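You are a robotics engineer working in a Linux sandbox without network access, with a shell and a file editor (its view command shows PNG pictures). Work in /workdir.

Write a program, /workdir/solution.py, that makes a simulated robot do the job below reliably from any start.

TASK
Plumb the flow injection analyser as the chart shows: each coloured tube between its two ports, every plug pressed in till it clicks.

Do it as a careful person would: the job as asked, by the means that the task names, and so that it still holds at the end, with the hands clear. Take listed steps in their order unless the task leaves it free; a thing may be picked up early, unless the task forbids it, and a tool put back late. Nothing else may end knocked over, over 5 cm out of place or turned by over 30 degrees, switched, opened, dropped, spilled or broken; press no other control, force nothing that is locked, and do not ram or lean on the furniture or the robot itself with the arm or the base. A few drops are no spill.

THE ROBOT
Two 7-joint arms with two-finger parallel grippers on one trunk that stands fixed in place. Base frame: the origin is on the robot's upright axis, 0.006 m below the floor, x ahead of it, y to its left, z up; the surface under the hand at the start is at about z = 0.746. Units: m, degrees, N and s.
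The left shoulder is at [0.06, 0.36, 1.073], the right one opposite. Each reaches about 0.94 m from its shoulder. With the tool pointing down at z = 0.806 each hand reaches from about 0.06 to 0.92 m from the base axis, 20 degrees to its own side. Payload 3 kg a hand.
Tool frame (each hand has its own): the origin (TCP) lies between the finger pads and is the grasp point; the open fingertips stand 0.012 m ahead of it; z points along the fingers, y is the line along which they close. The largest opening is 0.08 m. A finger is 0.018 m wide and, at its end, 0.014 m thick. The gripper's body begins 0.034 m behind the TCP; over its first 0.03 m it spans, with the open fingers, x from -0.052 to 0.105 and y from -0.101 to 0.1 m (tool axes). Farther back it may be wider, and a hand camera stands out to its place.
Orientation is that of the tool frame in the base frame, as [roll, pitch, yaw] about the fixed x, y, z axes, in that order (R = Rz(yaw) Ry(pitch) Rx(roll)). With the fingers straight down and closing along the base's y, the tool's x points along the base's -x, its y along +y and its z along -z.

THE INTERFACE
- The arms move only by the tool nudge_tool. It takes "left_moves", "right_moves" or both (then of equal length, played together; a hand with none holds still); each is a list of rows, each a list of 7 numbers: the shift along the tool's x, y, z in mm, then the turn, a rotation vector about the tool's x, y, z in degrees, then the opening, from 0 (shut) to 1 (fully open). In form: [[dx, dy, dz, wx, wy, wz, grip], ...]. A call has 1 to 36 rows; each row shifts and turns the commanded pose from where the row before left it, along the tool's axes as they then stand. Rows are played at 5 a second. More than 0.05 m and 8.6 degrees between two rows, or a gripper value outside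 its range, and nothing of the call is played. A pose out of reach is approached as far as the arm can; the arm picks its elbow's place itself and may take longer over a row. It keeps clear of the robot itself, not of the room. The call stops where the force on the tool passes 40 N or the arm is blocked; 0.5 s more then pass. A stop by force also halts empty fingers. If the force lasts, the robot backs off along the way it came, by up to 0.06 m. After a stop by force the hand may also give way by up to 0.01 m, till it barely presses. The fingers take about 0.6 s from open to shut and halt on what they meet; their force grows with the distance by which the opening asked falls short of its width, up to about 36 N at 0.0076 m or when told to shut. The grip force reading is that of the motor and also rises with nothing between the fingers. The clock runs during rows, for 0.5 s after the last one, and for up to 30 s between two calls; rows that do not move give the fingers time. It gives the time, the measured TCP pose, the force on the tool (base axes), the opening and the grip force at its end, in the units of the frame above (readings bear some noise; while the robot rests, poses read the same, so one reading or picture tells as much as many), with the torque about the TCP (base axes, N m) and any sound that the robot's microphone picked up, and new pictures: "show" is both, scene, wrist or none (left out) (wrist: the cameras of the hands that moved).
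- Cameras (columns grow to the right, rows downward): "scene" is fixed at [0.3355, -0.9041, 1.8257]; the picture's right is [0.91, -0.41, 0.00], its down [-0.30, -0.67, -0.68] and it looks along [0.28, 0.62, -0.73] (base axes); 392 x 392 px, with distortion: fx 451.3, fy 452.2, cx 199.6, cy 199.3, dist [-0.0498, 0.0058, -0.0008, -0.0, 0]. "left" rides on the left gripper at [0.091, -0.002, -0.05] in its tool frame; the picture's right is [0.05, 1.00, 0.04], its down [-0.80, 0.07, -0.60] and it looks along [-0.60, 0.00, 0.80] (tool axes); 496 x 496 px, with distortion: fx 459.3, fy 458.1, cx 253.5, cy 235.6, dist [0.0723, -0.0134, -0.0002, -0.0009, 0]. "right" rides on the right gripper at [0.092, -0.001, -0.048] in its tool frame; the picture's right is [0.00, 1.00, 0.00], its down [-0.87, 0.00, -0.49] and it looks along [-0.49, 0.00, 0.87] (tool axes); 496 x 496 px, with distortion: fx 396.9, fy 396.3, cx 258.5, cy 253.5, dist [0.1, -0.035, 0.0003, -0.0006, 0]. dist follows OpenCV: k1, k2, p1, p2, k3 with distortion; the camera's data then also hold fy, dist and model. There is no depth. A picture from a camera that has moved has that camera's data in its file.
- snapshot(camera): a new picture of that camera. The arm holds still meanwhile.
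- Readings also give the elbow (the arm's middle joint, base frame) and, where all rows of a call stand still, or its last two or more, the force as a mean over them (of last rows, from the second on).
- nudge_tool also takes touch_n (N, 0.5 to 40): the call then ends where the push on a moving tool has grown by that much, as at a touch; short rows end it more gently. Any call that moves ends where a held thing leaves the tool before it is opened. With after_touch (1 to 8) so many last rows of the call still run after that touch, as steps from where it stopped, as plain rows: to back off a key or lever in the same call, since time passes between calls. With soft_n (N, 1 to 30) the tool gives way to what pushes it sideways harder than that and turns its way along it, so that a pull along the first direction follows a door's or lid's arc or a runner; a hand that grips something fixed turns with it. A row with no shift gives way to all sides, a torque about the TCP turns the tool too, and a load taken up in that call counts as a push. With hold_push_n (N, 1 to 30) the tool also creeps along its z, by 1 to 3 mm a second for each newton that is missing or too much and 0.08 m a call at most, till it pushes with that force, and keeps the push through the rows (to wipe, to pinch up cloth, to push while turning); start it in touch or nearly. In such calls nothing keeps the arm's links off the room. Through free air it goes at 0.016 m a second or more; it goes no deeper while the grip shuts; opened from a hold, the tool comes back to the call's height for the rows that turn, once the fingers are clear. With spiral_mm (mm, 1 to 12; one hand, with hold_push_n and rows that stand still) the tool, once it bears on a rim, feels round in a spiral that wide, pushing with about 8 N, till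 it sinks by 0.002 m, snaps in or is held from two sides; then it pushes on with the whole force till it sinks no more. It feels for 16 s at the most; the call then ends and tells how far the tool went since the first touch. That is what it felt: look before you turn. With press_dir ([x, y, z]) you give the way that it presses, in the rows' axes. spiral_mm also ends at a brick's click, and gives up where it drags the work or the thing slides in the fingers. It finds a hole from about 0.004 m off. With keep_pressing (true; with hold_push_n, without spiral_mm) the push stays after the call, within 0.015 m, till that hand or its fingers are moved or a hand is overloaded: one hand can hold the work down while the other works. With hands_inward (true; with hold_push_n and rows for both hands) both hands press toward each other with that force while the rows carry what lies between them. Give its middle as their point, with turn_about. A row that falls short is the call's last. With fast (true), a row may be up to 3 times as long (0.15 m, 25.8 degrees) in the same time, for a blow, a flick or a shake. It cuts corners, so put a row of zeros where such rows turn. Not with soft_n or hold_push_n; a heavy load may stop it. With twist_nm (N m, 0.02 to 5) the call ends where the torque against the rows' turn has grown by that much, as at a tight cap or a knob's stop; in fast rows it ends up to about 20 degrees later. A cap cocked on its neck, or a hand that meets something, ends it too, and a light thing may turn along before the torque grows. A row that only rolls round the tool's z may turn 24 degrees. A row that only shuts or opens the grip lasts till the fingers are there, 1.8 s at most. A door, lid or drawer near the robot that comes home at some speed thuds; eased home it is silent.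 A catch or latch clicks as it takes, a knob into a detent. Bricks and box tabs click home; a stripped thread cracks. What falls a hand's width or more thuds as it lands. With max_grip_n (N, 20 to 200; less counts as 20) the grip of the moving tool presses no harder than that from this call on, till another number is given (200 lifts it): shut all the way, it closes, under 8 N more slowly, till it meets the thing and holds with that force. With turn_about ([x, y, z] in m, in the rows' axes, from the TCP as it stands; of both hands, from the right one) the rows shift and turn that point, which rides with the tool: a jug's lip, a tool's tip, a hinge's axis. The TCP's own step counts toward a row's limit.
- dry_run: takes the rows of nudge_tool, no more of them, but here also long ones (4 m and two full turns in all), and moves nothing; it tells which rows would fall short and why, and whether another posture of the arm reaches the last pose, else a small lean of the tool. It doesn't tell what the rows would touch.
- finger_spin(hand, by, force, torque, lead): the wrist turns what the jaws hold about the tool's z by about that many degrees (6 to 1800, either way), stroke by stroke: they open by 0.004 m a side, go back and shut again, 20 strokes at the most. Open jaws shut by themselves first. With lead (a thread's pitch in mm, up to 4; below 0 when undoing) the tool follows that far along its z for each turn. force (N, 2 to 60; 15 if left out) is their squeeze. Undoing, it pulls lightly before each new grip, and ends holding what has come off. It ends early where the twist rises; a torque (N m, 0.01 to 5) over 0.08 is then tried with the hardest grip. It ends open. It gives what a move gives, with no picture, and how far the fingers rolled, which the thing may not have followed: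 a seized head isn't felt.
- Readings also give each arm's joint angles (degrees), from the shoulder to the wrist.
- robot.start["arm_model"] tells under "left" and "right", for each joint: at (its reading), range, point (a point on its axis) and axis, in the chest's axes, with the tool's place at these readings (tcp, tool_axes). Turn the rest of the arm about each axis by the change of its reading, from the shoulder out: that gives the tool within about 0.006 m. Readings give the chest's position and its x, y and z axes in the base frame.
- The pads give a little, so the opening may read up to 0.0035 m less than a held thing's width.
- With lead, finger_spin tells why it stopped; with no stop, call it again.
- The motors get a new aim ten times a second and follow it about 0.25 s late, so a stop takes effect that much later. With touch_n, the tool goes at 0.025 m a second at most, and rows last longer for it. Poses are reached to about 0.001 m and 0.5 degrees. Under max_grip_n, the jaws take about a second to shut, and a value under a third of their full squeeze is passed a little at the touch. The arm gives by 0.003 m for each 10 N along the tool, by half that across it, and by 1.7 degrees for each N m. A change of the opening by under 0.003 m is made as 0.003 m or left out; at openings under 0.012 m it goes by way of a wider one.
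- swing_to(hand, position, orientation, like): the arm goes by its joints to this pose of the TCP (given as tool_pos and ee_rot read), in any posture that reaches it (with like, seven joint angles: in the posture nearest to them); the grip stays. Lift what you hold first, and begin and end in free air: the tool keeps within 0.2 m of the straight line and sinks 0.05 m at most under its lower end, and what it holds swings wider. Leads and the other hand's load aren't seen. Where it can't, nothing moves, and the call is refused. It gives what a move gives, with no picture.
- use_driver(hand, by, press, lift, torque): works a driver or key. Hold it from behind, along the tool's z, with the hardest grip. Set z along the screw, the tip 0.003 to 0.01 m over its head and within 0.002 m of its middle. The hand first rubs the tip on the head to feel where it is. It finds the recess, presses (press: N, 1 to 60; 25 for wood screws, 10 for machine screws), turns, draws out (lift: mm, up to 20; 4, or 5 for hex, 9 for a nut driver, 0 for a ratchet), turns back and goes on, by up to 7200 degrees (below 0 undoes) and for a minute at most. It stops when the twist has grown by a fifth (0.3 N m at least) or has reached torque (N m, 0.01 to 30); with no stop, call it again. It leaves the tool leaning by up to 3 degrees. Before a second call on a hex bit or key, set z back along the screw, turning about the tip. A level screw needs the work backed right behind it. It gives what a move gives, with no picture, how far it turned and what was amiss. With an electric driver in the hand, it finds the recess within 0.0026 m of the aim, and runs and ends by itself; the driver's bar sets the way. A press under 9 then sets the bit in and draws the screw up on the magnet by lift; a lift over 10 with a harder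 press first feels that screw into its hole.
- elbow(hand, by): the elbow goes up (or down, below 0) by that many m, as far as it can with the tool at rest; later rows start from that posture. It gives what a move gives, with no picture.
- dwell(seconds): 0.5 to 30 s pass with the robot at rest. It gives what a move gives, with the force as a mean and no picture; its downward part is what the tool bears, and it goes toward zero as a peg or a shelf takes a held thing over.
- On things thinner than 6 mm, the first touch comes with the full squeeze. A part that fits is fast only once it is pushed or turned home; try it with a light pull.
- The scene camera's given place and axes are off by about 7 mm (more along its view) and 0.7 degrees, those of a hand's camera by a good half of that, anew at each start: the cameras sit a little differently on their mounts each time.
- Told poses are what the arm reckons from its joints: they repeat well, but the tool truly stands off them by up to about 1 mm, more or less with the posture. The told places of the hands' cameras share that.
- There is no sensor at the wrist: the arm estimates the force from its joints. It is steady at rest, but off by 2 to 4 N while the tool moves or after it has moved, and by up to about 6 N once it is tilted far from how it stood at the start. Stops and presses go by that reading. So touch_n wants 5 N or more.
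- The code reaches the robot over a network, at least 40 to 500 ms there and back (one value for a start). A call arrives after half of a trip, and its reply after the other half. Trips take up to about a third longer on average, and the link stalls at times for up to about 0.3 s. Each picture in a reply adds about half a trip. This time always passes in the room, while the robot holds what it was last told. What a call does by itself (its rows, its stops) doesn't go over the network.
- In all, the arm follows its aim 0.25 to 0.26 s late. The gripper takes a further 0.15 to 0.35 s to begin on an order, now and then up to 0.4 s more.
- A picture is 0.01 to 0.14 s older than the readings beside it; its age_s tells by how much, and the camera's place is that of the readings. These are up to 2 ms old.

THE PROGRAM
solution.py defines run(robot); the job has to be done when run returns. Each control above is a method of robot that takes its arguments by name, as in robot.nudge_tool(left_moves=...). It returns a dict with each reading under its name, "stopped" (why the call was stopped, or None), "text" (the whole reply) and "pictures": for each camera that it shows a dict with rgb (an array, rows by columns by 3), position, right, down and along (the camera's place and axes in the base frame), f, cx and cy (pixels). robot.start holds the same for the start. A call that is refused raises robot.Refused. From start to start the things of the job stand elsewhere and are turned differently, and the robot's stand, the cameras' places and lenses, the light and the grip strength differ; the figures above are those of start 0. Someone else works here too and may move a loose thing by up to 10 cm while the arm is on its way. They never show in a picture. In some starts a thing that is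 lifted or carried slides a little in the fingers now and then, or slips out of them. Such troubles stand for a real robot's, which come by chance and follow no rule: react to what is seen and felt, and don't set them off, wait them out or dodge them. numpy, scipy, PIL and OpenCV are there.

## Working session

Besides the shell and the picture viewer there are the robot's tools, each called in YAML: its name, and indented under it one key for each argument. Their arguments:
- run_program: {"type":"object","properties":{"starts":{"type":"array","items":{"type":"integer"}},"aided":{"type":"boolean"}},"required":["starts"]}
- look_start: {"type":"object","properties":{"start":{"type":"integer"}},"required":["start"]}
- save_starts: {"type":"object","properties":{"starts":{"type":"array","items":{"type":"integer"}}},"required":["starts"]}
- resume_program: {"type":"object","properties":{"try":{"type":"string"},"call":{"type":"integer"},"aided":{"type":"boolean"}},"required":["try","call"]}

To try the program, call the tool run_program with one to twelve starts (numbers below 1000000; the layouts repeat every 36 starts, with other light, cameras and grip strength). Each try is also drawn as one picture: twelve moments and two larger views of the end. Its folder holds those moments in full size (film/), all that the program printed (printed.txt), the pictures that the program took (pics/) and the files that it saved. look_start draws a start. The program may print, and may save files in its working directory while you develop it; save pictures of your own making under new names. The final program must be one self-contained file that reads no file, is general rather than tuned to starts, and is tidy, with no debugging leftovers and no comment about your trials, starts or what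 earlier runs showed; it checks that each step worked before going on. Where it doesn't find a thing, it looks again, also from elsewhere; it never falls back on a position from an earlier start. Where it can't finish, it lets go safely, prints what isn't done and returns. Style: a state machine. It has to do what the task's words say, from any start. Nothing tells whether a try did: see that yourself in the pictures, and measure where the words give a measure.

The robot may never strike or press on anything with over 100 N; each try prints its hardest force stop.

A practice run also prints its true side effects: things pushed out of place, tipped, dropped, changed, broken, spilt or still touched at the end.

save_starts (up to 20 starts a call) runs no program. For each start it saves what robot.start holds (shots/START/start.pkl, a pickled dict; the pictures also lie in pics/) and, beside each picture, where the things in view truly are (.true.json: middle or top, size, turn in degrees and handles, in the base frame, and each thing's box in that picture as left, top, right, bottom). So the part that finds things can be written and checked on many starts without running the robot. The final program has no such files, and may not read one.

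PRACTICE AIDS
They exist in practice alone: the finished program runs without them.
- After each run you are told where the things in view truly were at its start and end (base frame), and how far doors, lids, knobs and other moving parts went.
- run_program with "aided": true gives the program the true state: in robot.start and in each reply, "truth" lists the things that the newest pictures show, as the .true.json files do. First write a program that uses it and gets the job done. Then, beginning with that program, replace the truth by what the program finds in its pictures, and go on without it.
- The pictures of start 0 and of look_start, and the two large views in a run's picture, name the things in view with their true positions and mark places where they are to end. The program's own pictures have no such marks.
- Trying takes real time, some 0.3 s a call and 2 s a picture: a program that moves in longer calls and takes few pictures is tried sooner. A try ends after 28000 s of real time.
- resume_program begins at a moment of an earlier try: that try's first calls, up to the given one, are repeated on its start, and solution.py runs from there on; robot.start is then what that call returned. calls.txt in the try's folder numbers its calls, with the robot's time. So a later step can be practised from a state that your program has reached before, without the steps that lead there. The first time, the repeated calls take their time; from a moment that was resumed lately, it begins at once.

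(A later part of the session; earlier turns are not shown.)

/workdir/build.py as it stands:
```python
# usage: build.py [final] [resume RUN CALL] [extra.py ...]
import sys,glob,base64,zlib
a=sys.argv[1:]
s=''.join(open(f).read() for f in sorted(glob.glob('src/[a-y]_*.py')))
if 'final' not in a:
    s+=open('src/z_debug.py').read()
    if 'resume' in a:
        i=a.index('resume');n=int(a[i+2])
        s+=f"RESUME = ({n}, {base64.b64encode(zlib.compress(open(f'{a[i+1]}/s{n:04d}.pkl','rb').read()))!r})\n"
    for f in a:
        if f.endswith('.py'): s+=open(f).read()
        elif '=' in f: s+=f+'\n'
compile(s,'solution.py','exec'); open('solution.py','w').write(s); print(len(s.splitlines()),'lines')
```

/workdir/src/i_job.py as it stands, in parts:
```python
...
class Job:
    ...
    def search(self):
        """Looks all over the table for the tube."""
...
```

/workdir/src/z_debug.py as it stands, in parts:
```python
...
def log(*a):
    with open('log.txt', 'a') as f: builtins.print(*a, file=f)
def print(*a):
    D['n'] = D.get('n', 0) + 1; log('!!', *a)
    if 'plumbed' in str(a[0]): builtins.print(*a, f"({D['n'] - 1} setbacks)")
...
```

View /workdir/v/a.png

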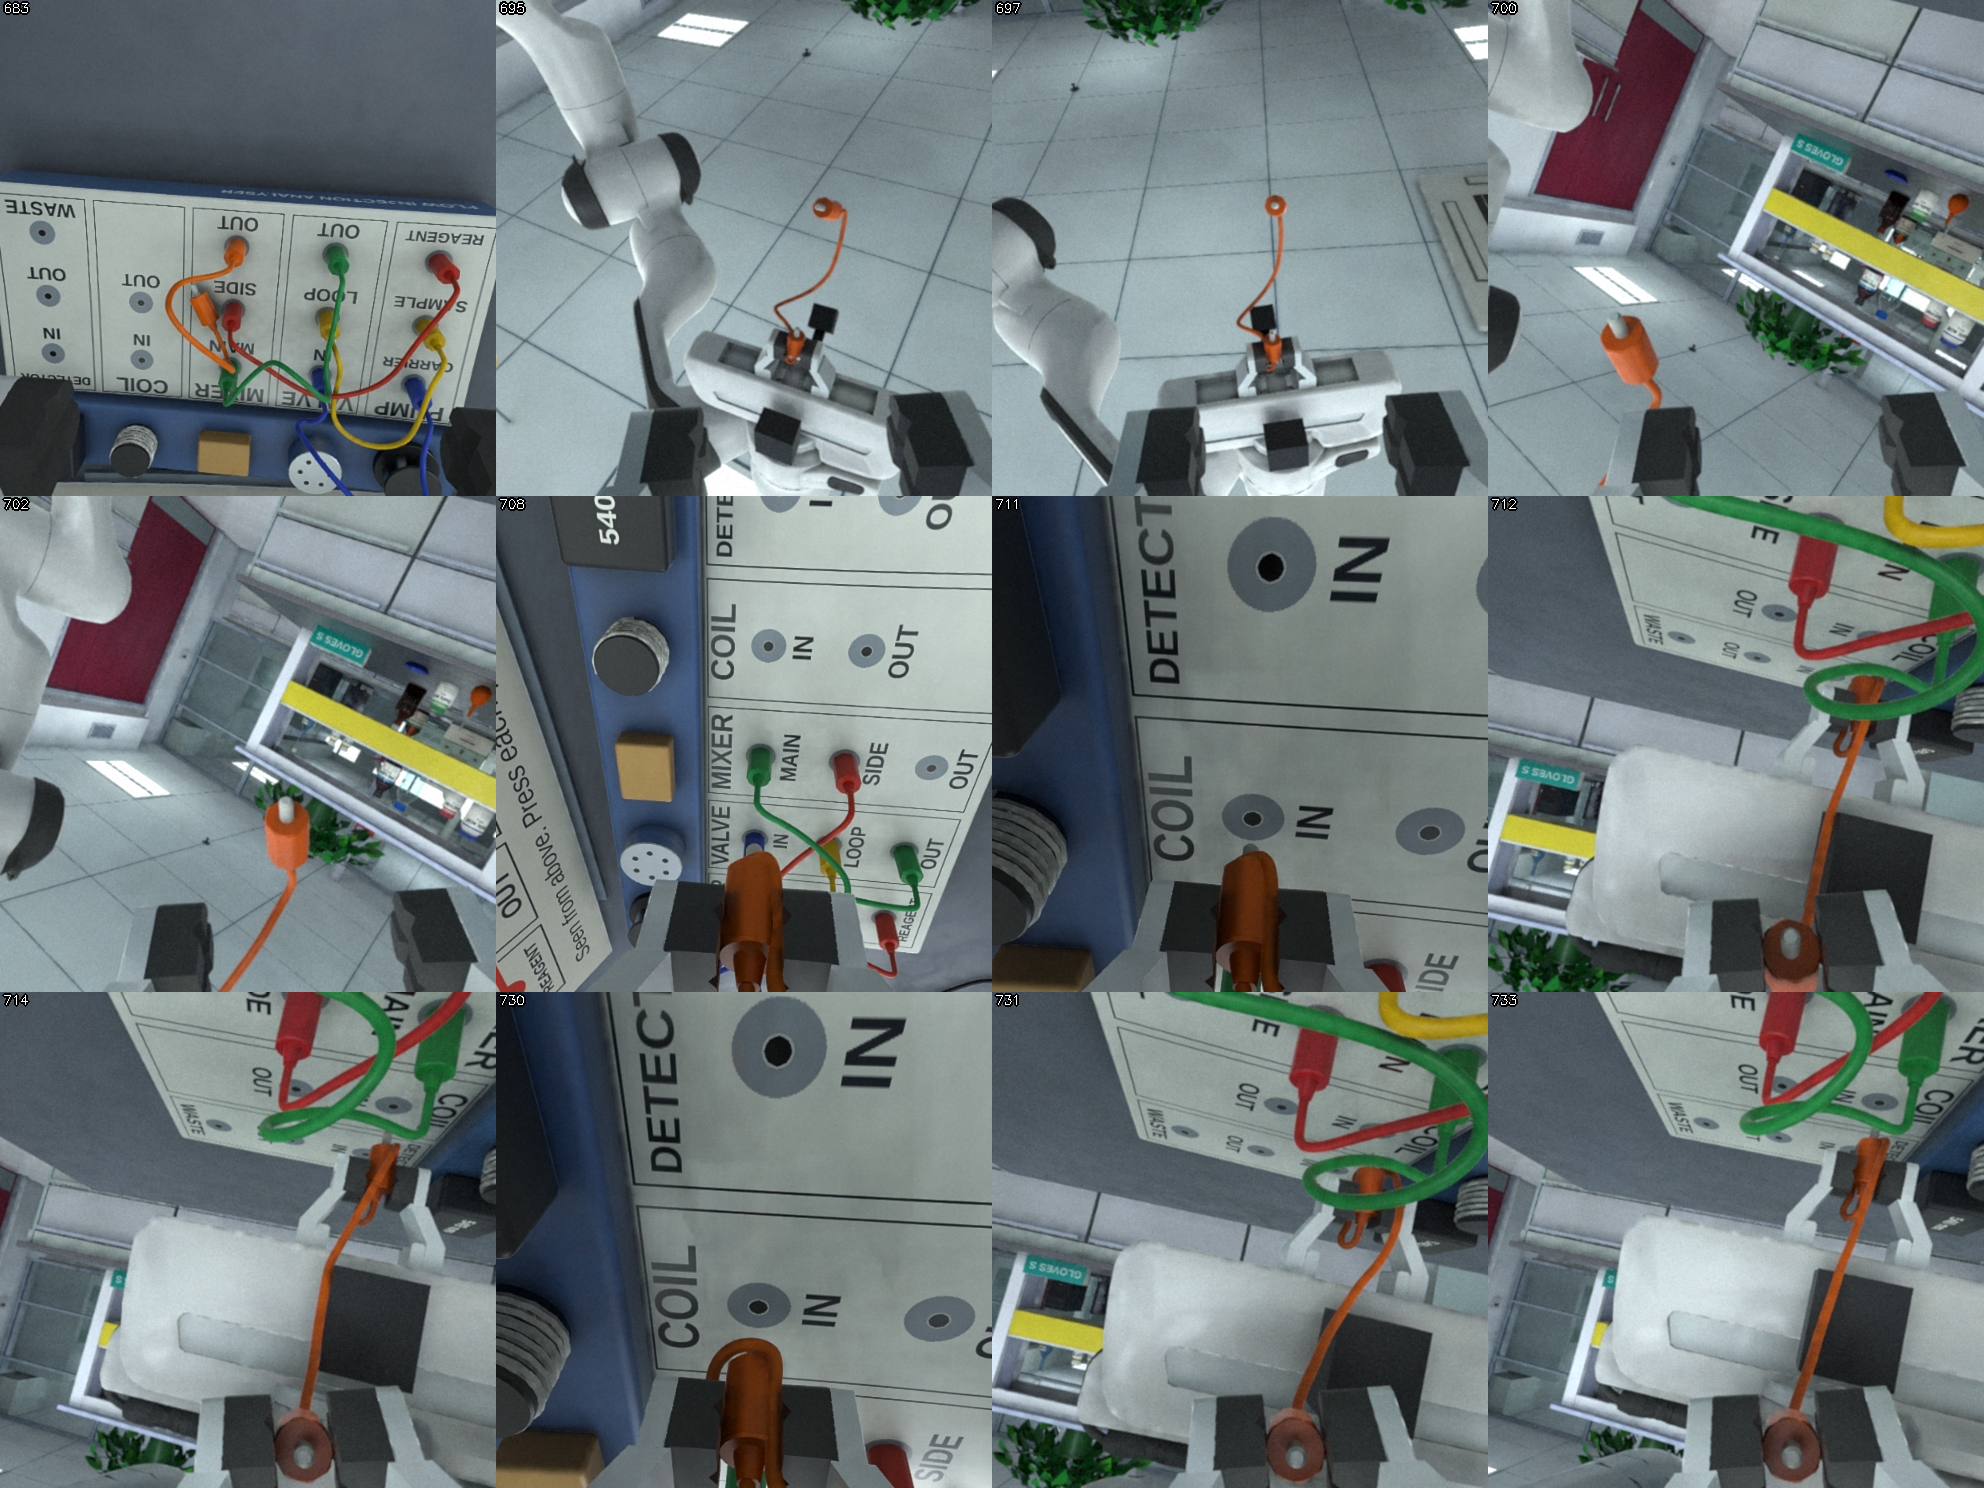

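```bash
cd /workdir && python - <<'E'
import glob,re
for f in sorted(glob.glob('/workdir/runs/0*/log.txt')):
    L=[l for l in open(f) if l[:2] in('==','!!')]
    for i,l in enumerate(L):
        if l.startswith('==') and ' unplug ' in l:
            seq=[]
            for m in L[i+1:]:
                if m[:2]=='!!': seq.append('!'+m.split(': ',1)[-1].strip()[:30]); continue
                n=m.split()[2]
                if n in('next_tube','unplug'): seq.append(n);break
                if n not in('take_stock','line_up','press','release','rise'): seq.append(n)
            k=re.search(r"holds \{'\w+': \('(\w+)'",L[i+1]) if i+1<len(L) else None
            print(f[14:-8],l.split()[1],l.split()[5],k and k[1],' '.join(seq)[:260])
E
```

```text
011_start0 orange 392 rear catch !no clear way catch !no clear way put_down pick !the jaws closed to 0.0 mm pick !the jaws closed to 0.0 mm pick !the jaws closed to 0.0 mm pick !the jaws closed to 0.0 mm next_tube
011_start15 green 480 None !no clear way next_tube
011_start15 green 811 rear catch !no clear way catch !no clear way put_down pick !the jaws closed to 0.0 mm pick !no clear way pick !no clear way pick !no clear way pick !no clear way pick !no clear way next_tube
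011_start20 green 386 rear catch !no clear way catch !no clear way put_down !stopped in row 19 (right hand) catch bring_first hand_over bring_second !no clear way bring_second !no clear way put_down unplug
011_start20 green 446 rear catch !no clear way put_down !stopped in row 19 (right hand) put_down !stopped in row 19 (right hand) put_down next_tube
011_start20 orange 548 rear catch !no clear way catch !no clear way put_down pick catch !no plug hangs from the hand catch !no plug hangs from the hand put_down pick !the jaws closed to 0.0 mm next_tube
011_start20 purple 699 rear catch !no clear way catch !no clear way put_down pick catch !no plug hangs from the hand catch !no plug hangs from the hand put_down pick !no clear way next_tube
011_start20 black 820 None !no clear way unplug
011_start20 black 824 None !no clear way unplug
011_start20 black 827 None !no clear way unplug
011_start20 black 830 None !no clear way unplug
011_start20 black 833 None !no clear way next_tube
011_start20 black 1145 rear catch !no clear way catch bring_first hand_over bring_second !no clear way bring_second !no clear way put_down unplug
011_start20 black 1218 None !no clear way unplug
011_start20 black 1222 None !no clear way unplug
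011_start20 black 1225 None !no clear way unplug
011_start20 black 1228 None !no clear way unplug
011_start20 black 1231 None !no clear way next_tube
011_start3 blue 83 rear catch bring_first draw_back hand_over bring_second next_tube
011_start3 orange 479 rear catch !no plug hangs from the hand catch !no plug hangs from the hand put_down pick catch !no clear way catch !no clear way put_down next_tube
011_start3 purple 609 None !no clear way unplug
011_start3 purple 614 None !no clear way unplug
011_start3 purple 617 None !no clear way next_tube
011_start3 purple 723 None !no clear way unplug
011_start3 purple 726 None !no clear way unplug
011_start3 purple 729 None !no clear way unplug
011_start3 purple 732 None !no clear way unplug
011_start3 purple 735 None !no clear way unplug
011_start3 purple 738 None !no clear way unplug
011_start3 purple 741 None !no clear way unplug
011_start3 purple 744 None !no clear way next_tube
011_start3 purple 795 None !no clear way unplug
011_start3 purple 798 None !no clear way unplug
011_start3 purple 801 None !no clear way unplug
011_start3 purple 804 None !no clear way unplug
011_start3 purple 807 None !no clear way unplug
011_start3 purple 810 None !no clear way unplug
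011_start3 purple 813 None !no clear way unplug
011_start3 purple 816 None !no clear way next_tube
011_start3 purple 867 None !no clear way unplug
011_start3 purple 870 None !no clear way unplug
011_start3 purple 873 None !no clear way unplug
011_start3 purple 876 None !no clear way unplug
011_start3 purple 879 None !no clear way unplug
011_start3 purple 882 None !no clear way unplug
011_start3 purple 885 None !no clear way unplug
011_start3 purple 888 None !no clear way next_tube
011_start7 blue 95 rear catch bring_first hand_over bring_second draw_back draw_back next_tube
011_start7 orange 773 None !the jaws closed to 0.0 mm unplug
011_start7 orange 783 None !the jaws closed to 0.0 mm unplug
011_start7 orange 793 None !the jaws closed to 0.0 mm unplug
011_start7 orange 803 None !the jaws closed to 0.0 mm unplug
011_start7 orange 813 None !the jaws closed to 0.0 mm unplug
011_start7 orange 823 None !the jaws closed to 0.0 mm next_tube
014_start16 blue 217 rear catch bring_first hand_over !the plug has turned in the fin put_down unplug
014_start16 blue 280 rear catch bring_first !stopped in row 5 (left hand):  hand_over catch bring_first hand_over bring_second next_tube
014_start2 purple 845 rear catch !stopped in row 22 (right hand) catch !stopped in row 4 (left hand):  put_down pick catch !the hanging plug has swung awa catch !the hanging plug has swung awa put_down pick catch !the hanging plug has swung awa catch change_hands hand_over catch !the ha
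014_start22 red 607 rear catch bring_first draw_back hand_over !the plug has turned in the fin hand_over !the plug has turned in the fin put_down unplug
014_start22 red 704 rear catch bring_first hand_over !the plug has turned in the fin hand_over bring_second next_tube
015_start16 purple 791 rear catch bring_first hand_over !the plug has turned in the fin hand_over bring_second next_tube
015_start16 black 1162 None !the jaws closed to 0.0 mm search pick !the tube can't be reached pick hand_over catch bring_first hand_over !the plug has turned in the fin put_down next_tube
015_start16 black 1268 rear catch bring_first hand_over !the plug doesn't show in the f hand_over !the plug has turned in the fin put_down unplug
015_start16 black 1335 rear catch bring_first hand_over bring_second draw_back draw_back draw_back next_tube
015_start9 black 797 rear catch bring_first hand_over !the plug has turned in the fin hand_over bring_second next_tube
026_start30 orange 901 rear catch bring_first hand_over bring_second next_tube
027_start60 black 1416 rear catch !the hanging plug has swung awa catch !the hanging plug has swung awa catch !the hanging plug has swung awa put_down pick catch !the jaws closed to 0.0 mm catch !the hanging plug has swung awa catch !the hanging plug has swung awa put_down next_tube
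028_start67 purple 1173 rear catch bring_first hand_over !the plug has turned in the fin hand_over bring_second next_tube
036_start47 yellow 1490 rear catch !stopped in row 6 (right hand): pick !the tube isn't where it seemed search pick !the tube isn't where it seemed search !the tube doesn't show anywhere search !the tube doesn't show anywhere search !the tube doesn't show anywhere search !the tube doesn't
036_start47 blue 1725 rear catch !no plug hangs from the hand catch !no plug hangs from the hand catch !no plug hangs from the hand put_down pick !the tube has been moved pick !stopped in row 7 (right hand): pick !the tube isn't where it seemed search pick !the tube isn't where it seeme
036_start47 orange 2011 rear catch bring_first hand_over !the plug has turned in the fin hand_over !the plug has turned in the fin put_down unplug
036_start47 orange 2084 rear catch bring_first hand_over !the plug has turned in the fin put_down unplug
036_start47 orange 2151 rear catch bring_first draw_back hand_over !the plug has turned in the fin hand_over !the plug has turned in the fin put_down unplug
036_start47 orange 2238 rear catch bring_first draw_back draw_back !the plug doesn't go in bring_first draw_back draw_back !the plug doesn't go in bring_first draw_back draw_back !the plug doesn't go in bring_first draw_back draw_back !the plug doesn't go in bring_first draw_back draw_bac
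039_start20 purple 773 None !the tube has slipped catch !the hanging plug has swung awa catch !the hanging plug has swung awa catch !no straight way put_down pick catch change_hands hand_over catch bring_first hand_over bring_second
043_start1160 orange 681 rear catch bring_first draw_back draw_back !the plug doesn't go in bring_first draw_back draw_back !the plug doesn't go in bring_first draw_back draw_back !the plug has slid up in the fi put_down change_hands hand_over !the plug has turned in the fin hand_over catc
```

```bash
cd /workdir && python build.py final && awk 'length>120' solution.py | wc -l && grep -c -i -E "debug|pickle|open\(|truth" solution.py; python -m pyflakes solution.py 2>/dev/null; diff old/solution_040.py solution.py; cp solution.py old/solution_044.py; cp -r src old/src_044; cat fin2.py; python -c "print([n%36 for n in (2024,2063,2108,2116,2141,2155,2186,2237,2274,2290,2319,2362)])"
```

```text
2240 lines
0
3
472,476c472,476
<     def standing(self, place):
<         """How much of the colour shows, up to 1, where a plug would stand in the port at about this place."""
<         across = np.outer(np.linspace(-0.012, 0.012, 13), unit(np.cross(UP, self.view.eye.p - place)))
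<         body = np.array([place + across + height * UP for height in (0.004, 0.008, 0.012, 0.016)])
<         return float(ndimage.uniform_filter1d(self.view.sample(body, self.image)[..., 0].mean(0), 5).max())
---
>     def standing(self, places):
>         """How much of the colour shows, up to 1, where a plug would stand upright on each of these places."""
>         across = np.outer(np.linspace(-0.005, 0.005, 5), unit(np.cross(UP, self.view.eye.p - places[0])))
>         body = np.vstack([across + height * UP for height in np.linspace(0.0, 2 * BODY_HALF, 6)])
>         return self.view.sample(places[:, None] + body, self.image)[..., 0].mean(1)
755a756,762
> def find_upright(witnesses, port):
>     """The level shift from this port to where these views show a plug; None if they show none near it."""
>     shifts = level_grid((-0.013, 0.0135), (-0.013, 0.0135), 0.0, 0.001).reshape(-1, 3)
>     shown = np.mean([witness.standing(port + shifts) for witness in witnesses], axis=0)
>     return shifts[shown.argmax()] if shown.max() > 0.2 else None
> 
> 
1625c1632,1635
<         """Looks whether a port that had its plug stands empty again; its tube is then the next one."""
---
>         """Looks whether a plug has left its port; its tube is then the next one.
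> 
>         A plug that is off its port by as much as another one has only slid along with the analyser.
>         """
1630,1636c1640,1647
<         for colour, seated in self.progress.items():
<             witnesses = [self.witness(view, colour) for view in views]
<             for port in list(seated):
<                 if all(witness.standing(self.panel.port(port)) < 0.45 for witness in witnesses):
<                     print(f"{colour}: a plug has come out")
<                     seated.remove(port)
<                     self.queue.insert(0, colour)
---
>         shifts = {(colour, port): find_upright([self.witness(view, colour) for view in views], self.panel.port(port))
>                   for colour, seated in self.progress.items() for port in seated}
>         usual = np.array([np.zeros(3), *(shift for shift in shifts.values() if shift is not None)])
>         for (colour, port), shift in shifts.items():
>             if shift is None or np.sum(norm(usual - shift) < 0.0055) < 2:
>                 print(f"{colour}: a plug has come out")
>                 self.progress[colour].remove(port)
>                 self.queue.insert(0, colour)
2138c2149,2150
<         The tube in hand may hang over the fitter's cable box, so the helper then swings its end past that box.
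---
>         The tube in hand may hang over the fitter's cable box from either side, so the helper then swings its end
>         past that box and away from it in turn.
2151c2163
<             swing, parts = behind + past * np.copysign(1, behind), (1, 0.75, 0.5)
---
>             swing, parts = behind * (past > 0) + past * np.copysign(1, behind), (1, 0.75, 0.5)
# fin2.py glob : per sheet 4 starts x 3 end views
import sys,glob,os,cv2,numpy as np
n=lambda f:int(os.path.basename(f).split('_')[0])
rs=sorted(glob.glob('runs/'+sys.argv[1]),key=lambda s:int(s.split('start')[1]))
for k in range(0,len(rs),4):
    cols=[]
    for r in rs[k:k+4]:
        fs=sorted(glob.glob(r+'/pics/*.png'),key=n)[-3:]
        ims=[cv2.imread(f)[20:460] .copy() for f in fs]
        cv2.putText(ims[0],r[5:],(5,20),0,.7,(255,255,255),2)
        cols.append(np.vstack(ims))
    cv2.imwrite(f'v/e{k//4}.png',np.hstack(cols))
[8, 11, 20, 28, 17, 31, 26, 5, 6, 22, 15, 22]
```

run_program:
  starts: [2024,2063,2108,2116,2141,2155,2186,2237,2274,2290,2319,2364]

```text
start 2024: the program ran to its end; ended at 1401 s after 884 calls; force stops 0; side effects: none; picture: runs/044_start2024/film.png
truly, at the start (base frame, m): blue tube middle [0.76, -0.332, 0.75]; blue luer plug middle [0.8, -0.272, 0.753], turned -53.0 degrees; blue luer plug middle [0.829, -0.311, 0.753], turned -53.0 degrees; yellow tube middle [0.608, -0.252, 0.75]; yellow luer plug middle [0.678, -0.24, 0.753], turned -100.0 degrees; yellow luer plug middle [0.669, -0.287, 0.753], turned -100.0 degrees; red tube middle [0.744, 0.261, 0.75]; red luer plug middle [0.789, 0.316, 0.753], turned -59.0 degrees; red luer plug middle [0.814, 0.275, 0.753], turned -59.0 degrees; green tube middle [0.467, 0.181, 0.75]; green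 luer plug middle [0.531, 0.214, 0.753], turned -83.0 degrees; green luer plug middle [0.537, 0.166, 0.753], turned -83.0 degrees; orange tube middle [0.543, -0.344, 0.75]; orange luer plug middle [0.597, -0.297, 0.753], turned -69.0 degrees; orange luer plug middle [0.615, -0.342, 0.753], turned -69.0 degrees; purple tube middle [0.609, 0.446, 0.75]
truly, at the end (base frame, m): blue tube middle [0.735, 0.106, 0.822]; blue luer plug middle [0.76, 0.138, 0.798], turned 31.0 degrees; blue luer plug middle [0.759, 0.073, 0.799], turned 174.0 degrees; yellow tube middle [0.749, 0.102, 0.833]; yellow luer plug middle [0.713, 0.073, 0.798], turned 155.0 degrees; yellow luer plug middle [0.714, 0.138, 0.798], turned 39.0 degrees; red tube middle [0.716, 0.081, 0.834]; red luer plug middle [0.712, 0.009, 0.799], turned 148.0 degrees; red luer plug middle [0.667, 0.139, 0.799], turned 24.0 degrees; green tube middle [0.718, 0.051, 0.843]; green luer plug middle [0.667, 0.074, 0.799], turned 144.0 degrees; green luer plug middle [0.758, 0.008, 0.799], turned -143.0 degrees; orange tube middle [0.699, -0.04, 0.826]; orange luer plug middle [0.757, -0.057, 0.798], turned 63.0 degrees; orange luer plug middle [0.665, 0.009, 0.798], turned -163.0 degrees; purple tube middle [0.748, -0.065, 0.846]
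all tubes are plumbed

start 2063: the program ran to its end; ended at 1481 s after 990 calls; force stops 0; side effects: none; picture: runs/044_start2063/film.png
truly, at the start (base frame, m): blue tube middle [0.683, -0.412, 0.752]; blue luer plug middle [0.747, -0.381, 0.756], turned -84.0 degrees; blue luer plug middle [0.752, -0.429, 0.756], turned -84.0 degrees; yellow tube middle [0.503, -0.307, 0.752]; yellow luer plug middle [0.572, -0.288, 0.756], turned -95.0 degrees; yellow luer plug middle [0.568, -0.336, 0.756], turned -95.0 degrees; red tube middle [0.743, 0.096, 0.752]; red luer plug middle [0.803, 0.134, 0.756], turned -77.0 degrees; red luer plug middle [0.814, 0.087, 0.756], turned -77.0 degrees; green tube middle [0.546, 0.173, 0.752]; green luer plug middle [0.615, 0.191, 0.756], turned -95.0 degrees; green luer plug middle [0.611, 0.143, 0.756], turned -95.0 degrees; orange tube middle [0.66, -0.495, 0.752]; orange luer plug middle [0.727, -0.469, 0.756], turned -89.0 degrees; orange luer plug middle [0.728, -0.517, 0.756], turned -89.0 degrees; purple tube middle [0.815, 0.141, 0.752]
truly, at the end (base frame, m): blue tube middle [0.648, -0.014, 0.843]; blue luer plug middle [0.658, -0.03, 0.801], turned 44.0 degrees; blue luer plug middle [0.624, 0.025, 0.801], turned -134.0 degrees; yellow tube middle [0.585, -0.057, 0.818]; yellow luer plug middle [0.584, 0.0, 0.801], turned 41.0 degrees; yellow luer plug middle [0.619, -0.054, 0.801], turned 33.0 degrees; red tube middle [0.595, -0.062, 0.84]; red luer plug middle [0.545, -0.024, 0.801], turned -74.0 degrees; red luer plug middle [0.653, -0.109, 0.801], turned 107.0 degrees; green tube middle [0.642, -0.055, 0.846]; green luer plug middle [0.692, -0.085, 0.801], turned 147.0 degrees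; green luer plug middle [0.58, -0.079, 0.801], turned 89.0 degrees; orange tube middle [0.666, -0.11, 0.843]; orange luer plug middle [0.614, -0.134, 0.801], turned 18.0 degrees; orange luer plug middle [0.727, -0.139, 0.801], turned 177.0 degrees; purple tube middle [0.745, -0.162, 0.826]
red, bring_first: stopped in row 6 (left hand): the held thing left the tool; the commanded pose is now the measured one
all tubes are plumbed

start 2108: the program ran to its end; ended at 1756 s after 951 calls; force stops 0; side effects: none; picture: runs/044_start2108/film.png
truly, at the start (base frame, m): blue tube middle [0.759, -0.408, 0.751]; blue luer plug middle [0.827, -0.384, 0.754], turned -90.0 degrees; blue luer plug middle [0.828, -0.432, 0.754], turned -90.0 degrees; yellow tube middle [0.565, -0.372, 0.751]; yellow luer plug middle [0.635, -0.389, 0.754], turned -123.0 degrees; yellow luer plug middle [0.609, -0.429, 0.754], turned -123.0 degrees; red tube middle [0.767, 0.123, 0.751]; red luer plug middle [0.838, 0.136, 0.754], turned -99.0 degrees; red luer plug middle [0.831, 0.089, 0.754], turned -99.0 degrees; orange tube middle [0.573, -0.566, 0.751]; orange luer plug middle [0.626, -0.517, 0.754], turned -67.0 degrees; orange luer plug middle [0.644, -0.562, 0.754], turned -67.0 degrees; purple tube middle [0.722, 0.302, 0.751]; purple luer plug middle [0.793, 0.29, 0.754], turned -119.0 degrees; purple luer plug middle [0.77, 0.248, 0.754], turned -119.0 degrees
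truly, at the end (base frame, m): blue tube middle [0.776, -0.013, 0.842]; blue luer plug middle [0.759, 0.003, 0.801], turned 77.0 degrees; blue luer plug middle [0.76, -0.064, 0.801], turned 97.0 degrees; yellow tube middle [0.747, -0.033, 0.837]; yellow luer plug middle [0.712, -0.064, 0.801], turned 161.0 degrees; yellow luer plug middle [0.711, 0.003, 0.801], turned 39.0 degrees; red tube middle [0.7, -0.053, 0.834]; red luer plug middle [0.713, -0.131, 0.801], turned 40.0 degrees; red luer plug middle [0.663, 0.002, 0.801], turned 66.0 degrees; green tube middle [0.732, -0.074, 0.837]; green luer plug middle [0.761, -0.131, 0.801], turned 167.0 degrees; green luer plug middle [0.664, -0.065, 0.801], turned 62.0 degrees; orange tube middle [0.712, -0.157, 0.851]; orange luer plug middle [0.762, -0.198, 0.801], turned 166.0 degrees; orange luer plug middle [0.665, -0.132, 0.801], turned 173.0 degrees; purple tube middle [0.759, -0.215, 0.854]
purple, bring_first: stopped in row 4 (right hand): the held thing left the tool; the commanded pose is now the measured one
all tubes are plumbed

start 2116: the program ran to its end; ended at 1795 s after 961 calls; force stops 0; side effects: none; picture: runs/044_start2116/film.png
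truly, at the start (base frame, m): blue tube middle [0.651, -0.397, 0.74]; blue luer plug middle [0.724, -0.394, 0.744], turned -107.0 degrees; blue luer plug middle [0.709, -0.44, 0.744], turned -107.0 degrees; yellow tube middle [0.422, -0.341, 0.74]; yellow luer plug middle [0.494, -0.34, 0.744], turned -109.0 degrees; yellow luer plug middle [0.478, -0.386, 0.744], turned -109.0 degrees; red tube middle [0.729, 0.16, 0.74]; red luer plug middle [0.8, 0.148, 0.744], turned -119.0 degrees; red luer plug middle [0.776, 0.106, 0.744], turned -119.0 degrees; green tube middle [0.446, 0.03, 0.74]; green luer plug middle [0.51, -0.002, 0.744], turned -97.0 degrees; orange tube middle [0.534, -0.529, 0.74]; orange luer plug middle [0.577, -0.471, 0.744], turned -57.0 degrees; orange luer plug middle [0.604, -0.512, 0.744], turned -57.0 degrees; purple tube middle [0.832, 0.124, 0.74]; purple luer plug middle [0.879, 0.111, 0.744], turned -96.0 degrees
truly, at the end (base frame, m): blue tube middle [0.739, -0.029, 0.819]; blue luer plug middle [0.704, -0.058, 0.791], turned 151.0 degrees; blue luer plug middle [0.703, 0.01, 0.791], turned 27.0 degrees; yellow tube middle [0.69, -0.026, 0.816]; yellow luer plug middle [0.655, -0.059, 0.791], turned 167.0 degrees; yellow luer plug middle [0.654, 0.009, 0.791], turned 40.0 degrees; red tube middle [0.627, -0.063, 0.821]; red luer plug middle [0.606, 0.008, 0.791], turned 50.0 degrees; red luer plug middle [0.656, -0.127, 0.791], turned 135.0 degrees; green tube middle [0.673, -0.069, 0.819]; green luer plug middle [0.705, -0.126, 0.791], turned 162.0 degrees; green luer plug middle [0.606, -0.06, 0.791], turned 36.0 degrees; orange tube middle [0.675, -0.148, 0.818]; orange luer plug middle [0.706, -0.194, 0.791], turned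 132.0 degrees; orange luer plug middle [0.608, -0.128, 0.791], turned -61.0 degrees; purple tube middle [0.681, -0.214, 0.829]
all tubes are plumbed

start 2141: the program ran to its end; ended at 1318 s after 893 calls; force stops 0; side effects: none; picture: runs/044_start2141/film.png
truly, at the start (base frame, m): blue tube middle [0.657, -0.186, 0.751]; blue luer plug middle [0.726, -0.163, 0.755], turned -91.0 degrees; blue luer plug middle [0.725, -0.211, 0.755], turned -91.0 degrees; yellow tube middle [0.498, -0.094, 0.751]; yellow luer plug middle [0.57, -0.091, 0.755], turned -107.0 degrees; yellow luer plug middle [0.556, -0.137, 0.755], turned -107.0 degrees; red tube middle [0.788, 0.383, 0.751]; red luer plug middle [0.859, 0.373, 0.755], turned -117.0 degrees; red luer plug middle [0.837, 0.331, 0.755], turned -117.0 degrees; green tube middle [0.481, 0.324, 0.751]; green luer plug middle [0.529, 0.377, 0.755], turned -62.0 degrees; green luer plug middle [0.552, 0.335, 0.755], turned -62.0 degrees; orange tube middle [0.456, -0.233, 0.751]; orange luer plug middle [0.527, -0.227, 0.755], turned -65.0 degrees; purple tube middle [0.801, 0.46, 0.751]; purple luer plug middle [0.872, 0.469, 0.755], turned -103.0 degrees
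truly, at the end (base frame, m): blue tube middle [0.791, 0.227, 0.83]; blue luer plug middle [0.753, 0.192, 0.801], turned 153.0 degrees; blue luer plug middle [0.755, 0.259, 0.801], turned 67.0 degrees; yellow tube middle [0.742, 0.223, 0.83]; yellow luer plug middle [0.705, 0.193, 0.801], turned 143.0 degrees; yellow luer plug middle [0.707, 0.261, 0.801], turned 41.0 degrees; red tube middle [0.677, 0.198, 0.836]; red luer plug middle [0.702, 0.126, 0.801], turned 95.0 degrees; red luer plug middle [0.659, 0.262, 0.801], turned 144.0 degrees; green tube middle [0.692, 0.136, 0.827]; green luer plug middle [0.657, 0.195, 0.801], turned 106.0 degrees; green luer plug middle [0.75, 0.125, 0.801], turned 53.0 degrees; orange tube middle [0.686, 0.067, 0.845]; orange luer plug middle [0.655, 0.128, 0.801], turned 71.0 degrees; orange luer plug middle [0.748, 0.058, 0.802], turned 19.0 degrees; purple tube middle [0.735, 0.037, 0.85]
all tubes are plumbed

start 2155: the program ran to its end; ended at 1526 s after 1039 calls; force stops 0; side effects: none; picture: runs/044_start2155/film.png
truly, at the start (base frame, m): blue tube middle [0.652, -0.197, 0.739]; blue luer plug middle [0.711, -0.155, 0.743], turned -74.0 degrees; blue luer plug middle [0.724, -0.201, 0.743], turned -74.0 degrees; yellow tube middle [0.54, -0.086, 0.739]; yellow luer plug middle [0.612, -0.089, 0.743], turned -112.0 degrees; yellow luer plug middle [0.594, -0.134, 0.743], turned -112.0 degrees; red tube middle [0.849, 0.411, 0.739]; red luer plug middle [0.921, 0.405, 0.743], turned -114.0 degrees; red luer plug middle [0.902, 0.361, 0.743], turned -114.0 degrees; green tube middle [0.608, 0.443, 0.739]; green luer plug middle [0.68, 0.453, 0.743], turned -101.0 degrees; green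 luer plug middle [0.67, 0.406, 0.743], turned -101.0 degrees; orange tube middle [0.441, -0.187, 0.739]; orange luer plug middle [0.513, -0.192, 0.743], turned -114.0 degrees; orange luer plug middle [0.493, -0.236, 0.743], turned -114.0 degrees; purple tube middle [0.717, 0.55, 0.739]
truly, at the end (base frame, m): blue tube middle [0.747, 0.185, 0.821]; blue luer plug middle [0.69, 0.184, 0.791], turned 156.0 degrees; blue luer plug middle [0.745, 0.226, 0.791], turned 56.0 degrees; yellow tube middle [0.705, 0.215, 0.832]; yellow luer plug middle [0.715, 0.265, 0.791], turned 43.0 degrees; yellow luer plug middle [0.66, 0.223, 0.791], turned -148.0 degrees; red tube middle [0.652, 0.234, 0.836]; red luer plug middle [0.685, 0.304, 0.791], turned 16.0 degrees; red luer plug middle [0.605, 0.182, 0.791], turned -162.0 degrees; green tube middle [0.659, 0.205, 0.83]; green luer plug middle [0.635, 0.142, 0.791], turned -113.0 degrees; green luer plug middle [0.63, 0.262, 0.791], turned 64.0 degrees; orange tube middle [0.602, 0.153, 0.832]; orange luer plug middle [0.575, 0.221, 0.791], turned 30.0 degrees; orange luer plug middle [0.58, 0.1, 0.791], turned -98.0 degrees; purple tube middle [0.521, 0.117, 0.807]
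blue, bring_first: the tube has slipped
black, pick: stopped in row 7 (left hand): the held thing left the tool; the commanded pose is now the measured one
black, pick: the tube isn't where it seemed to lie
all tubes are plumbed

start 2186: the program ran to its end; ended at 1404 s after 925 calls; force stops 0; side effects: none; picture: runs/044_start2186/film.png
truly, at the start (base frame, m): blue tube middle [0.815, -0.331, 0.735]; blue luer plug middle [0.886, -0.316, 0.739], turned -98.0 degrees; blue luer plug middle [0.879, -0.364, 0.739], turned -98.0 degrees; yellow tube middle [0.533, -0.311, 0.735]; yellow luer plug middle [0.598, -0.279, 0.739], turned -84.0 degrees; yellow luer plug middle [0.603, -0.327, 0.739], turned -84.0 degrees; red tube middle [0.736, 0.159, 0.735]; red luer plug middle [0.774, 0.22, 0.739], turned -51.0 degrees; red luer plug middle [0.804, 0.183, 0.739], turned -51.0 degrees; green tube middle [0.608, 0.189, 0.735]; green luer plug middle [0.68, 0.192, 0.739], turned -107.0 degrees; green luer plug middle [0.666, 0.146, 0.739], turned -107.0 degrees; orange tube middle [0.615, -0.338, 0.735]; orange luer plug middle [0.684, -0.359, 0.739], turned -127.0 degrees; orange luer plug middle [0.655, -0.397, 0.739], turned -127.0 degrees; purple tube middle [0.78, 0.369, 0.735]
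truly, at the end (base frame, m): blue tube middle [0.759, 0.05, 0.827]; blue luer plug middle [0.734, 0.073, 0.787], turned 88.0 degrees; blue luer plug middle [0.737, 0.005, 0.787], turned 70.0 degrees; yellow tube middle [0.718, 0.033, 0.829]; yellow luer plug middle [0.685, 0.071, 0.787], turned 37.0 degrees; yellow luer plug middle [0.688, 0.002, 0.787], turned -58.0 degrees; red tube middle [0.688, 0.01, 0.822]; red luer plug middle [0.691, -0.066, 0.787], turned 147.0 degrees; red luer plug middle [0.636, 0.068, 0.787], turned 21.0 degrees; green tube middle [0.71, -0.011, 0.825]; green luer plug middle [0.74, -0.064, 0.787], turned 132.0 degrees; green luer plug middle [0.639, 0.0, 0.787], turned 37.0 degrees; orange tube middle [0.713, -0.083, 0.825]; orange luer plug middle [0.743, -0.133, 0.787], turned 99.0 degrees; orange luer plug middle [0.642, -0.069, 0.787], turned 0.0 degrees; purple tube middle [0.703, -0.193, 0.802]
all tubes are plumbed

start 2237: the program ran to its end; ended at 1550 s after 914 calls; force stops 0; side effects: none; picture: runs/044_start2237/film.png
truly, at the start (base frame, m): blue tube middle [0.739, -0.31, 0.74]; blue luer plug middle [0.807, -0.286, 0.744], turned -91.0 degrees; blue luer plug middle [0.806, -0.335, 0.744], turned -91.0 degrees; yellow tube middle [0.617, -0.392, 0.74]; yellow luer plug middle [0.657, -0.333, 0.744], turned -54.0 degrees; yellow luer plug middle [0.686, -0.372, 0.744], turned -54.0 degrees; red tube middle [0.709, 0.177, 0.74]; red luer plug middle [0.749, 0.22, 0.744], turned -83.0 degrees; red luer plug middle [0.754, 0.172, 0.744], turned -83.0 degrees; green tube middle [0.62, 0.178, 0.74]; green luer plug middle [0.682, 0.214, 0.744], turned -80.0 degrees; green luer plug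 middle [0.69, 0.166, 0.744], turned -80.0 degrees; orange tube middle [0.647, -0.499, 0.74]; orange luer plug middle [0.703, -0.455, 0.744], turned -72.0 degrees; orange luer plug middle [0.718, -0.501, 0.744], turned -72.0 degrees; purple tube middle [0.709, 0.307, 0.74]
truly, at the end (base frame, m): blue tube middle [0.789, -0.018, 0.825]; blue luer plug middle [0.74, -0.037, 0.789], turned 138.0 degrees; blue luer plug middle [0.768, 0.022, 0.789], turned 51.0 degrees; yellow tube middle [0.72, 0.036, 0.829]; yellow luer plug middle [0.725, 0.041, 0.789], turned 137.0 degrees; yellow luer plug middle [0.698, -0.017, 0.789], turned 56.0 degrees; red tube middle [0.692, -0.003, 0.819]; red luer plug middle [0.67, -0.076, 0.789], turned 143.0 degrees; red luer plug middle [0.683, 0.061, 0.789], turned 135.0 degrees; green tube middle [0.673, -0.05, 0.807]; green luer plug middle [0.655, 0.003, 0.789], turned 85.0 degrees; green luer plug middle [0.712, -0.096, 0.789], turned 154.0 degrees; orange tube middle [0.658, -0.106, 0.832]; orange luer plug middle [0.684, -0.155, 0.789], turned 63.0 degrees; orange luer plug middle [0.628, -0.056, 0.789], turned -175.0 degrees; purple tube middle [0.674, -0.157, 0.833]
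green, line_up: the tube has slipped
all tubes are plumbed

start 2274: the program ran to its end; ended at 1570 s after 1032 calls; force stops 0; side effects: none; picture: runs/044_start2274/film.png
truly, at the start (base frame, m): blue tube middle [0.804, -0.195, 0.735]; blue luer plug middle [0.876, -0.193, 0.739], turned -108.0 degrees; blue luer plug middle [0.862, -0.239, 0.739], turned -108.0 degrees; yellow tube middle [0.553, -0.236, 0.735]; yellow luer plug middle [0.622, -0.218, 0.739], turned -95.0 degrees; yellow luer plug middle [0.618, -0.266, 0.739], turned -95.0 degrees; red tube middle [0.681, 0.261, 0.735]; red luer plug middle [0.743, 0.299, 0.739], turned -78.0 degrees; red luer plug middle [0.752, 0.252, 0.739], turned -78.0 degrees; green tube middle [0.464, 0.268, 0.735]; green luer plug middle [0.532, 0.293, 0.739], turned -90.0 degrees; green luer plug middle [0.533, 0.245, 0.739], turned -90.0 degrees; orange tube middle [0.555, -0.35, 0.735]; orange luer plug middle [0.621, -0.321, 0.739], turned -86.0 degrees; orange luer plug middle [0.624, -0.369, 0.739], turned -86.0 degrees; purple tube middle [0.666, 0.342, 0.735]
truly, at the end (base frame, m): blue tube middle [0.719, 0.093, 0.807]; blue luer plug middle [0.681, 0.074, 0.786], turned -81.0 degrees; blue luer plug middle [0.713, 0.133, 0.786], turned 35.0 degrees; yellow tube middle [0.636, 0.131, 0.804]; yellow luer plug middle [0.639, 0.096, 0.786], turned 54.0 degrees; yellow luer plug middle [0.671, 0.156, 0.786], turned 161.0 degrees; red tube middle [0.637, 0.105, 0.81]; red luer plug middle [0.607, 0.037, 0.786], turned -104.0 degrees; red luer plug middle [0.628, 0.178, 0.786], turned 28.0 degrees; green tube middle [0.653, 0.077, 0.819]; green luer plug middle [0.649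, 0.014, 0.786], turned 131.0 degrees; green luer plug middle [0.596, 0.119, 0.786], turned 22.0 degrees; orange tube middle [0.571, -0.008, 0.812]; orange luer plug middle [0.618, -0.046, 0.786], turned 31.0 degrees; orange luer plug middle [0.564, 0.059, 0.786], turned 161.0 degrees; purple tube middle [0.616, -0.06, 0.814]
orange, pick: stopped in row 5 (right hand): the held thing left the tool; the commanded pose is now the measured one
all tubes are plumbed

start 2290: the program ran to its end; ended at 1708 s after 960 calls; force stops 0; side effects: none; picture: runs/044_start2290/film.png
truly, at the start (base frame, m): blue tube middle [0.801, -0.319, 0.735]; blue luer plug middle [0.845, -0.261, 0.739], turned -56.0 degrees; blue luer plug middle [0.871, -0.301, 0.739], turned -56.0 degrees; yellow tube middle [0.682, -0.293, 0.735]; yellow luer plug middle [0.736, -0.244, 0.739], turned -68.0 degrees; yellow luer plug middle [0.754, -0.289, 0.739], turned -68.0 degrees; red tube middle [0.854, 0.296, 0.735]; red luer plug middle [0.926, 0.292, 0.739], turned -113.0 degrees; red luer plug middle [0.907, 0.248, 0.739], turned -113.0 degrees; green tube middle [0.571, 0.219, 0.735]; green luer plug middle [0.623, 0.269, 0.739], turned -66.0 degrees; green luer plug middle [0.643, 0.226, 0.739], turned -66.0 degrees; orange tube middle [0.751, -0.442, 0.735]; orange luer plug middle [0.805, -0.394, 0.739], turned -68.0 degrees; orange luer plug middle [0.823, -0.439, 0.739], turned -68.0 degrees; purple tube middle [0.856, 0.41, 0.735]
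truly, at the end (base frame, m): blue tube middle [0.818, 0.07, 0.824]; blue luer plug middle [0.794, 0.117, 0.786], turned 125.0 degrees; blue luer plug middle [0.798, 0.05, 0.786], turned 59.0 degrees; yellow tube middle [0.783, 0.077, 0.823]; yellow luer plug middle [0.75, 0.046, 0.786], turned 131.0 degrees; yellow luer plug middle [0.745, 0.114, 0.786], turned 36.0 degrees; red tube middle [0.737, 0.046, 0.826]; red luer plug middle [0.697, 0.111, 0.786], turned -56.0 degrees; red luer plug middle [0.754, -0.021, 0.786], turned 126.0 degrees; green tube middle [0.755, 0.018, 0.833]; green luer plug middle [0.701, 0.043, 0.786], turned 142.0 degrees; green luer plug middle [0.803, -0.018, 0.786], turned -109.0 degrees; orange tube middle [0.746, -0.059, 0.829]; orange luer plug middle [0.807, -0.086, 0.786], turned 179.0 degrees; orange luer plug middle [0.706, -0.024, 0.786], turned 174.0 degrees; purple tube middle [0.776, -0.112, 0.807]
all tubes are plumbed

start 2319: the program ran to its end; ended at 1647 s after 1146 calls; force stops 0; side effects: none; picture: runs/044_start2319/film.png
truly, at the start (base frame, m): blue tube middle [0.84, -0.225, 0.734]; blue luer plug middle [0.902, -0.189, 0.738], turned -80.0 degrees; blue luer plug middle [0.91, -0.237, 0.738], turned -80.0 degrees; yellow tube middle [0.487, -0.26, 0.734]; yellow luer plug middle [0.557, -0.245, 0.738], turned -98.0 degrees; yellow luer plug middle [0.55, -0.293, 0.738], turned -98.0 degrees; red tube middle [0.685, 0.222, 0.734]; red luer plug middle [0.74, 0.269, 0.738], turned -69.0 degrees; red luer plug middle [0.757, 0.224, 0.738], turned -69.0 degrees; green tube middle [0.552, 0.236, 0.734]; green luer plug middle [0.623, 0.228, 0.738], turned -116.0 degrees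; green luer plug middle [0.602, 0.185, 0.738], turned -116.0 degrees; orange tube middle [0.553, -0.392, 0.734]; orange luer plug middle [0.623, -0.378, 0.738], turned -99.0 degrees; orange luer plug middle [0.616, -0.426, 0.738], turned -99.0 degrees; purple tube middle [0.773, 0.352, 0.734]
truly, at the end (base frame, m): blue tube middle [0.672, 0.098, 0.82]; blue luer plug middle [0.657, 0.113, 0.783], turned 27.0 degrees; blue luer plug middle [0.66, 0.048, 0.783], turned -176.0 degrees; yellow tube middle [0.647, 0.078, 0.821]; yellow luer plug middle [0.614, 0.046, 0.783], turned 159.0 degrees; yellow luer plug middle [0.611, 0.111, 0.783], turned 41.0 degrees; red tube middle [0.618, 0.054, 0.818]; red luer plug middle [0.617, -0.018, 0.783], turned 138.0 degrees; red luer plug middle [0.565, 0.108, 0.783], turned 29.0 degrees; green tube middle [0.637, 0.035, 0.821]; green luer plug middle [0.663, -0.016, 0.783], turned 121.0 degrees; green luer plug middle [0.568, 0.044, 0.783], turned 46.0 degrees; orange tube middle [0.602, -0.082, 0.815]; orange luer plug middle [0.571, -0.021, 0.783], turned 67.0 degrees; orange luer plug middle [0.666, -0.081, 0.783], turned 16.0 degrees; purple tube middle [0.665, -0.1, 0.798]
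green, draw_back: the plug doesn't go in
green, draw_back: the plug doesn't go in
green, draw_back: the plug doesn't go in
green, draw_back: the plug doesn't go in
all tubes are plumbed

start 2364: the program ran to its end; ended at 1638 s after 1066 calls; force stops 0; side effects: none; picture: runs/044_start2364/film.png
truly, at the start (base frame, m): blue tube middle [0.692, -0.394, 0.746]; blue luer plug middle [0.736, -0.336, 0.75], turned -57.0 degrees; blue luer plug middle [0.763, -0.376, 0.75], turned -57.0 degrees; yellow tube middle [0.526, -0.349, 0.748]; yellow luer plug middle [0.571, -0.293, 0.75], turned -59.0 degrees; yellow luer plug middle [0.597, -0.333, 0.75], turned -59.0 degrees; red tube middle [0.634, 0.206, 0.746]; red luer plug middle [0.702, 0.23, 0.75], turned -90.0 degrees; red luer plug middle [0.702, 0.182, 0.75], turned -90.0 degrees; green tube middle [0.433, 0.2, 0.746]; green luer plug middle [0.5, 0.229, 0.75], turned -87.0 degrees; green luer plug middle [0.503, 0.181, 0.75], turned -87.0 degrees; orange tube middle [0.557, -0.392, 0.746]; orange luer plug middle [0.626, -0.41, 0.75], turned -124.0 degrees; orange luer plug middle [0.6, -0.45, 0.75], turned -124.0 degrees; purple tube middle [0.68, 0.317, 0.746]
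truly, at the end (base frame, m): blue tube middle [0.741, 0.029, 0.829]; blue luer plug middle [0.701, 0.004, 0.798], turned 143.0 degrees; blue luer plug middle [0.719, 0.071, 0.798], turned -90.0 degrees; yellow tube middle [0.66, 0.073, 0.828]; yellow luer plug middle [0.671, 0.083, 0.798], turned 150.0 degrees; yellow luer plug middle [0.654, 0.017, 0.798], turned 44.0 degrees; red tube middle [0.647, 0.026, 0.816]; red luer plug middle [0.636, -0.05, 0.798], turned -142.0 degrees; red luer plug middle [0.624, 0.096, 0.798], turned -51.0 degrees; green tube middle [0.66, 0.005, 0.837]; green luer plug middle [0.606, 0.029, 0.798], turned -86.0 degrees; green luer plug middle [0.683, -0.063, 0.798], turned 148.0 degrees; orange tube middle [0.605, -0.108, 0.825]; orange luer plug middle [0.588, -0.038, 0.798], turned 53.0 degrees; orange luer plug middle [0.665, -0.13, 0.799], turned 30.0 degrees; purple tube middle [0.655, -0.139, 0.846]
red, hand_over: the plug has turned in the fingers
black, hand_over: the plug has turned in the fingers
all tubes are plumbed
```

```bash
cd /workdir && cmp solution.py old/solution_044.py && echo same && grep -n -i -E "debug|pickle|open\(|truth" solution.py; wc -l solution.py; cat fin2.py | head -50; python fin2.py '044_start*'
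```

```text
same
736:    def in_the_open(place):
745:    spots = [spot for spot in map(tuple, peaks(likely, 0.1, 5)) if in_the_open(grid[spot])]
752:    fits = [fit for fit in fits if fit.score > SURE and norm(fit.plug.p - holder) > 0.05 and in_the_open(fit.plug.p)]
2240 solution.py
# fin2.py glob : per sheet 4 starts x 3 end views
import sys,glob,os,cv2,numpy as np
n=lambda f:int(os.path.basename(f).split('_')[0])
rs=sorted(glob.glob('runs/'+sys.argv[1]),key=lambda s:int(s.split('start')[1]))
for k in range(0,len(rs),4):
    cols=[]
    for r in rs[k:k+4]:
        fs=sorted(glob.glob(r+'/pics/*.png'),key=n)[-3:]
        ims=[cv2.imread(f)[20:460] .copy() for f in fs]
        cv2.putText(ims[0],r[5:],(5,20),0,.7,(255,255,255),2)
        cols.append(np.vstack(ims))
    cv2.imwrite(f'v/e{k//4}.png',np.hstack(cols))
```

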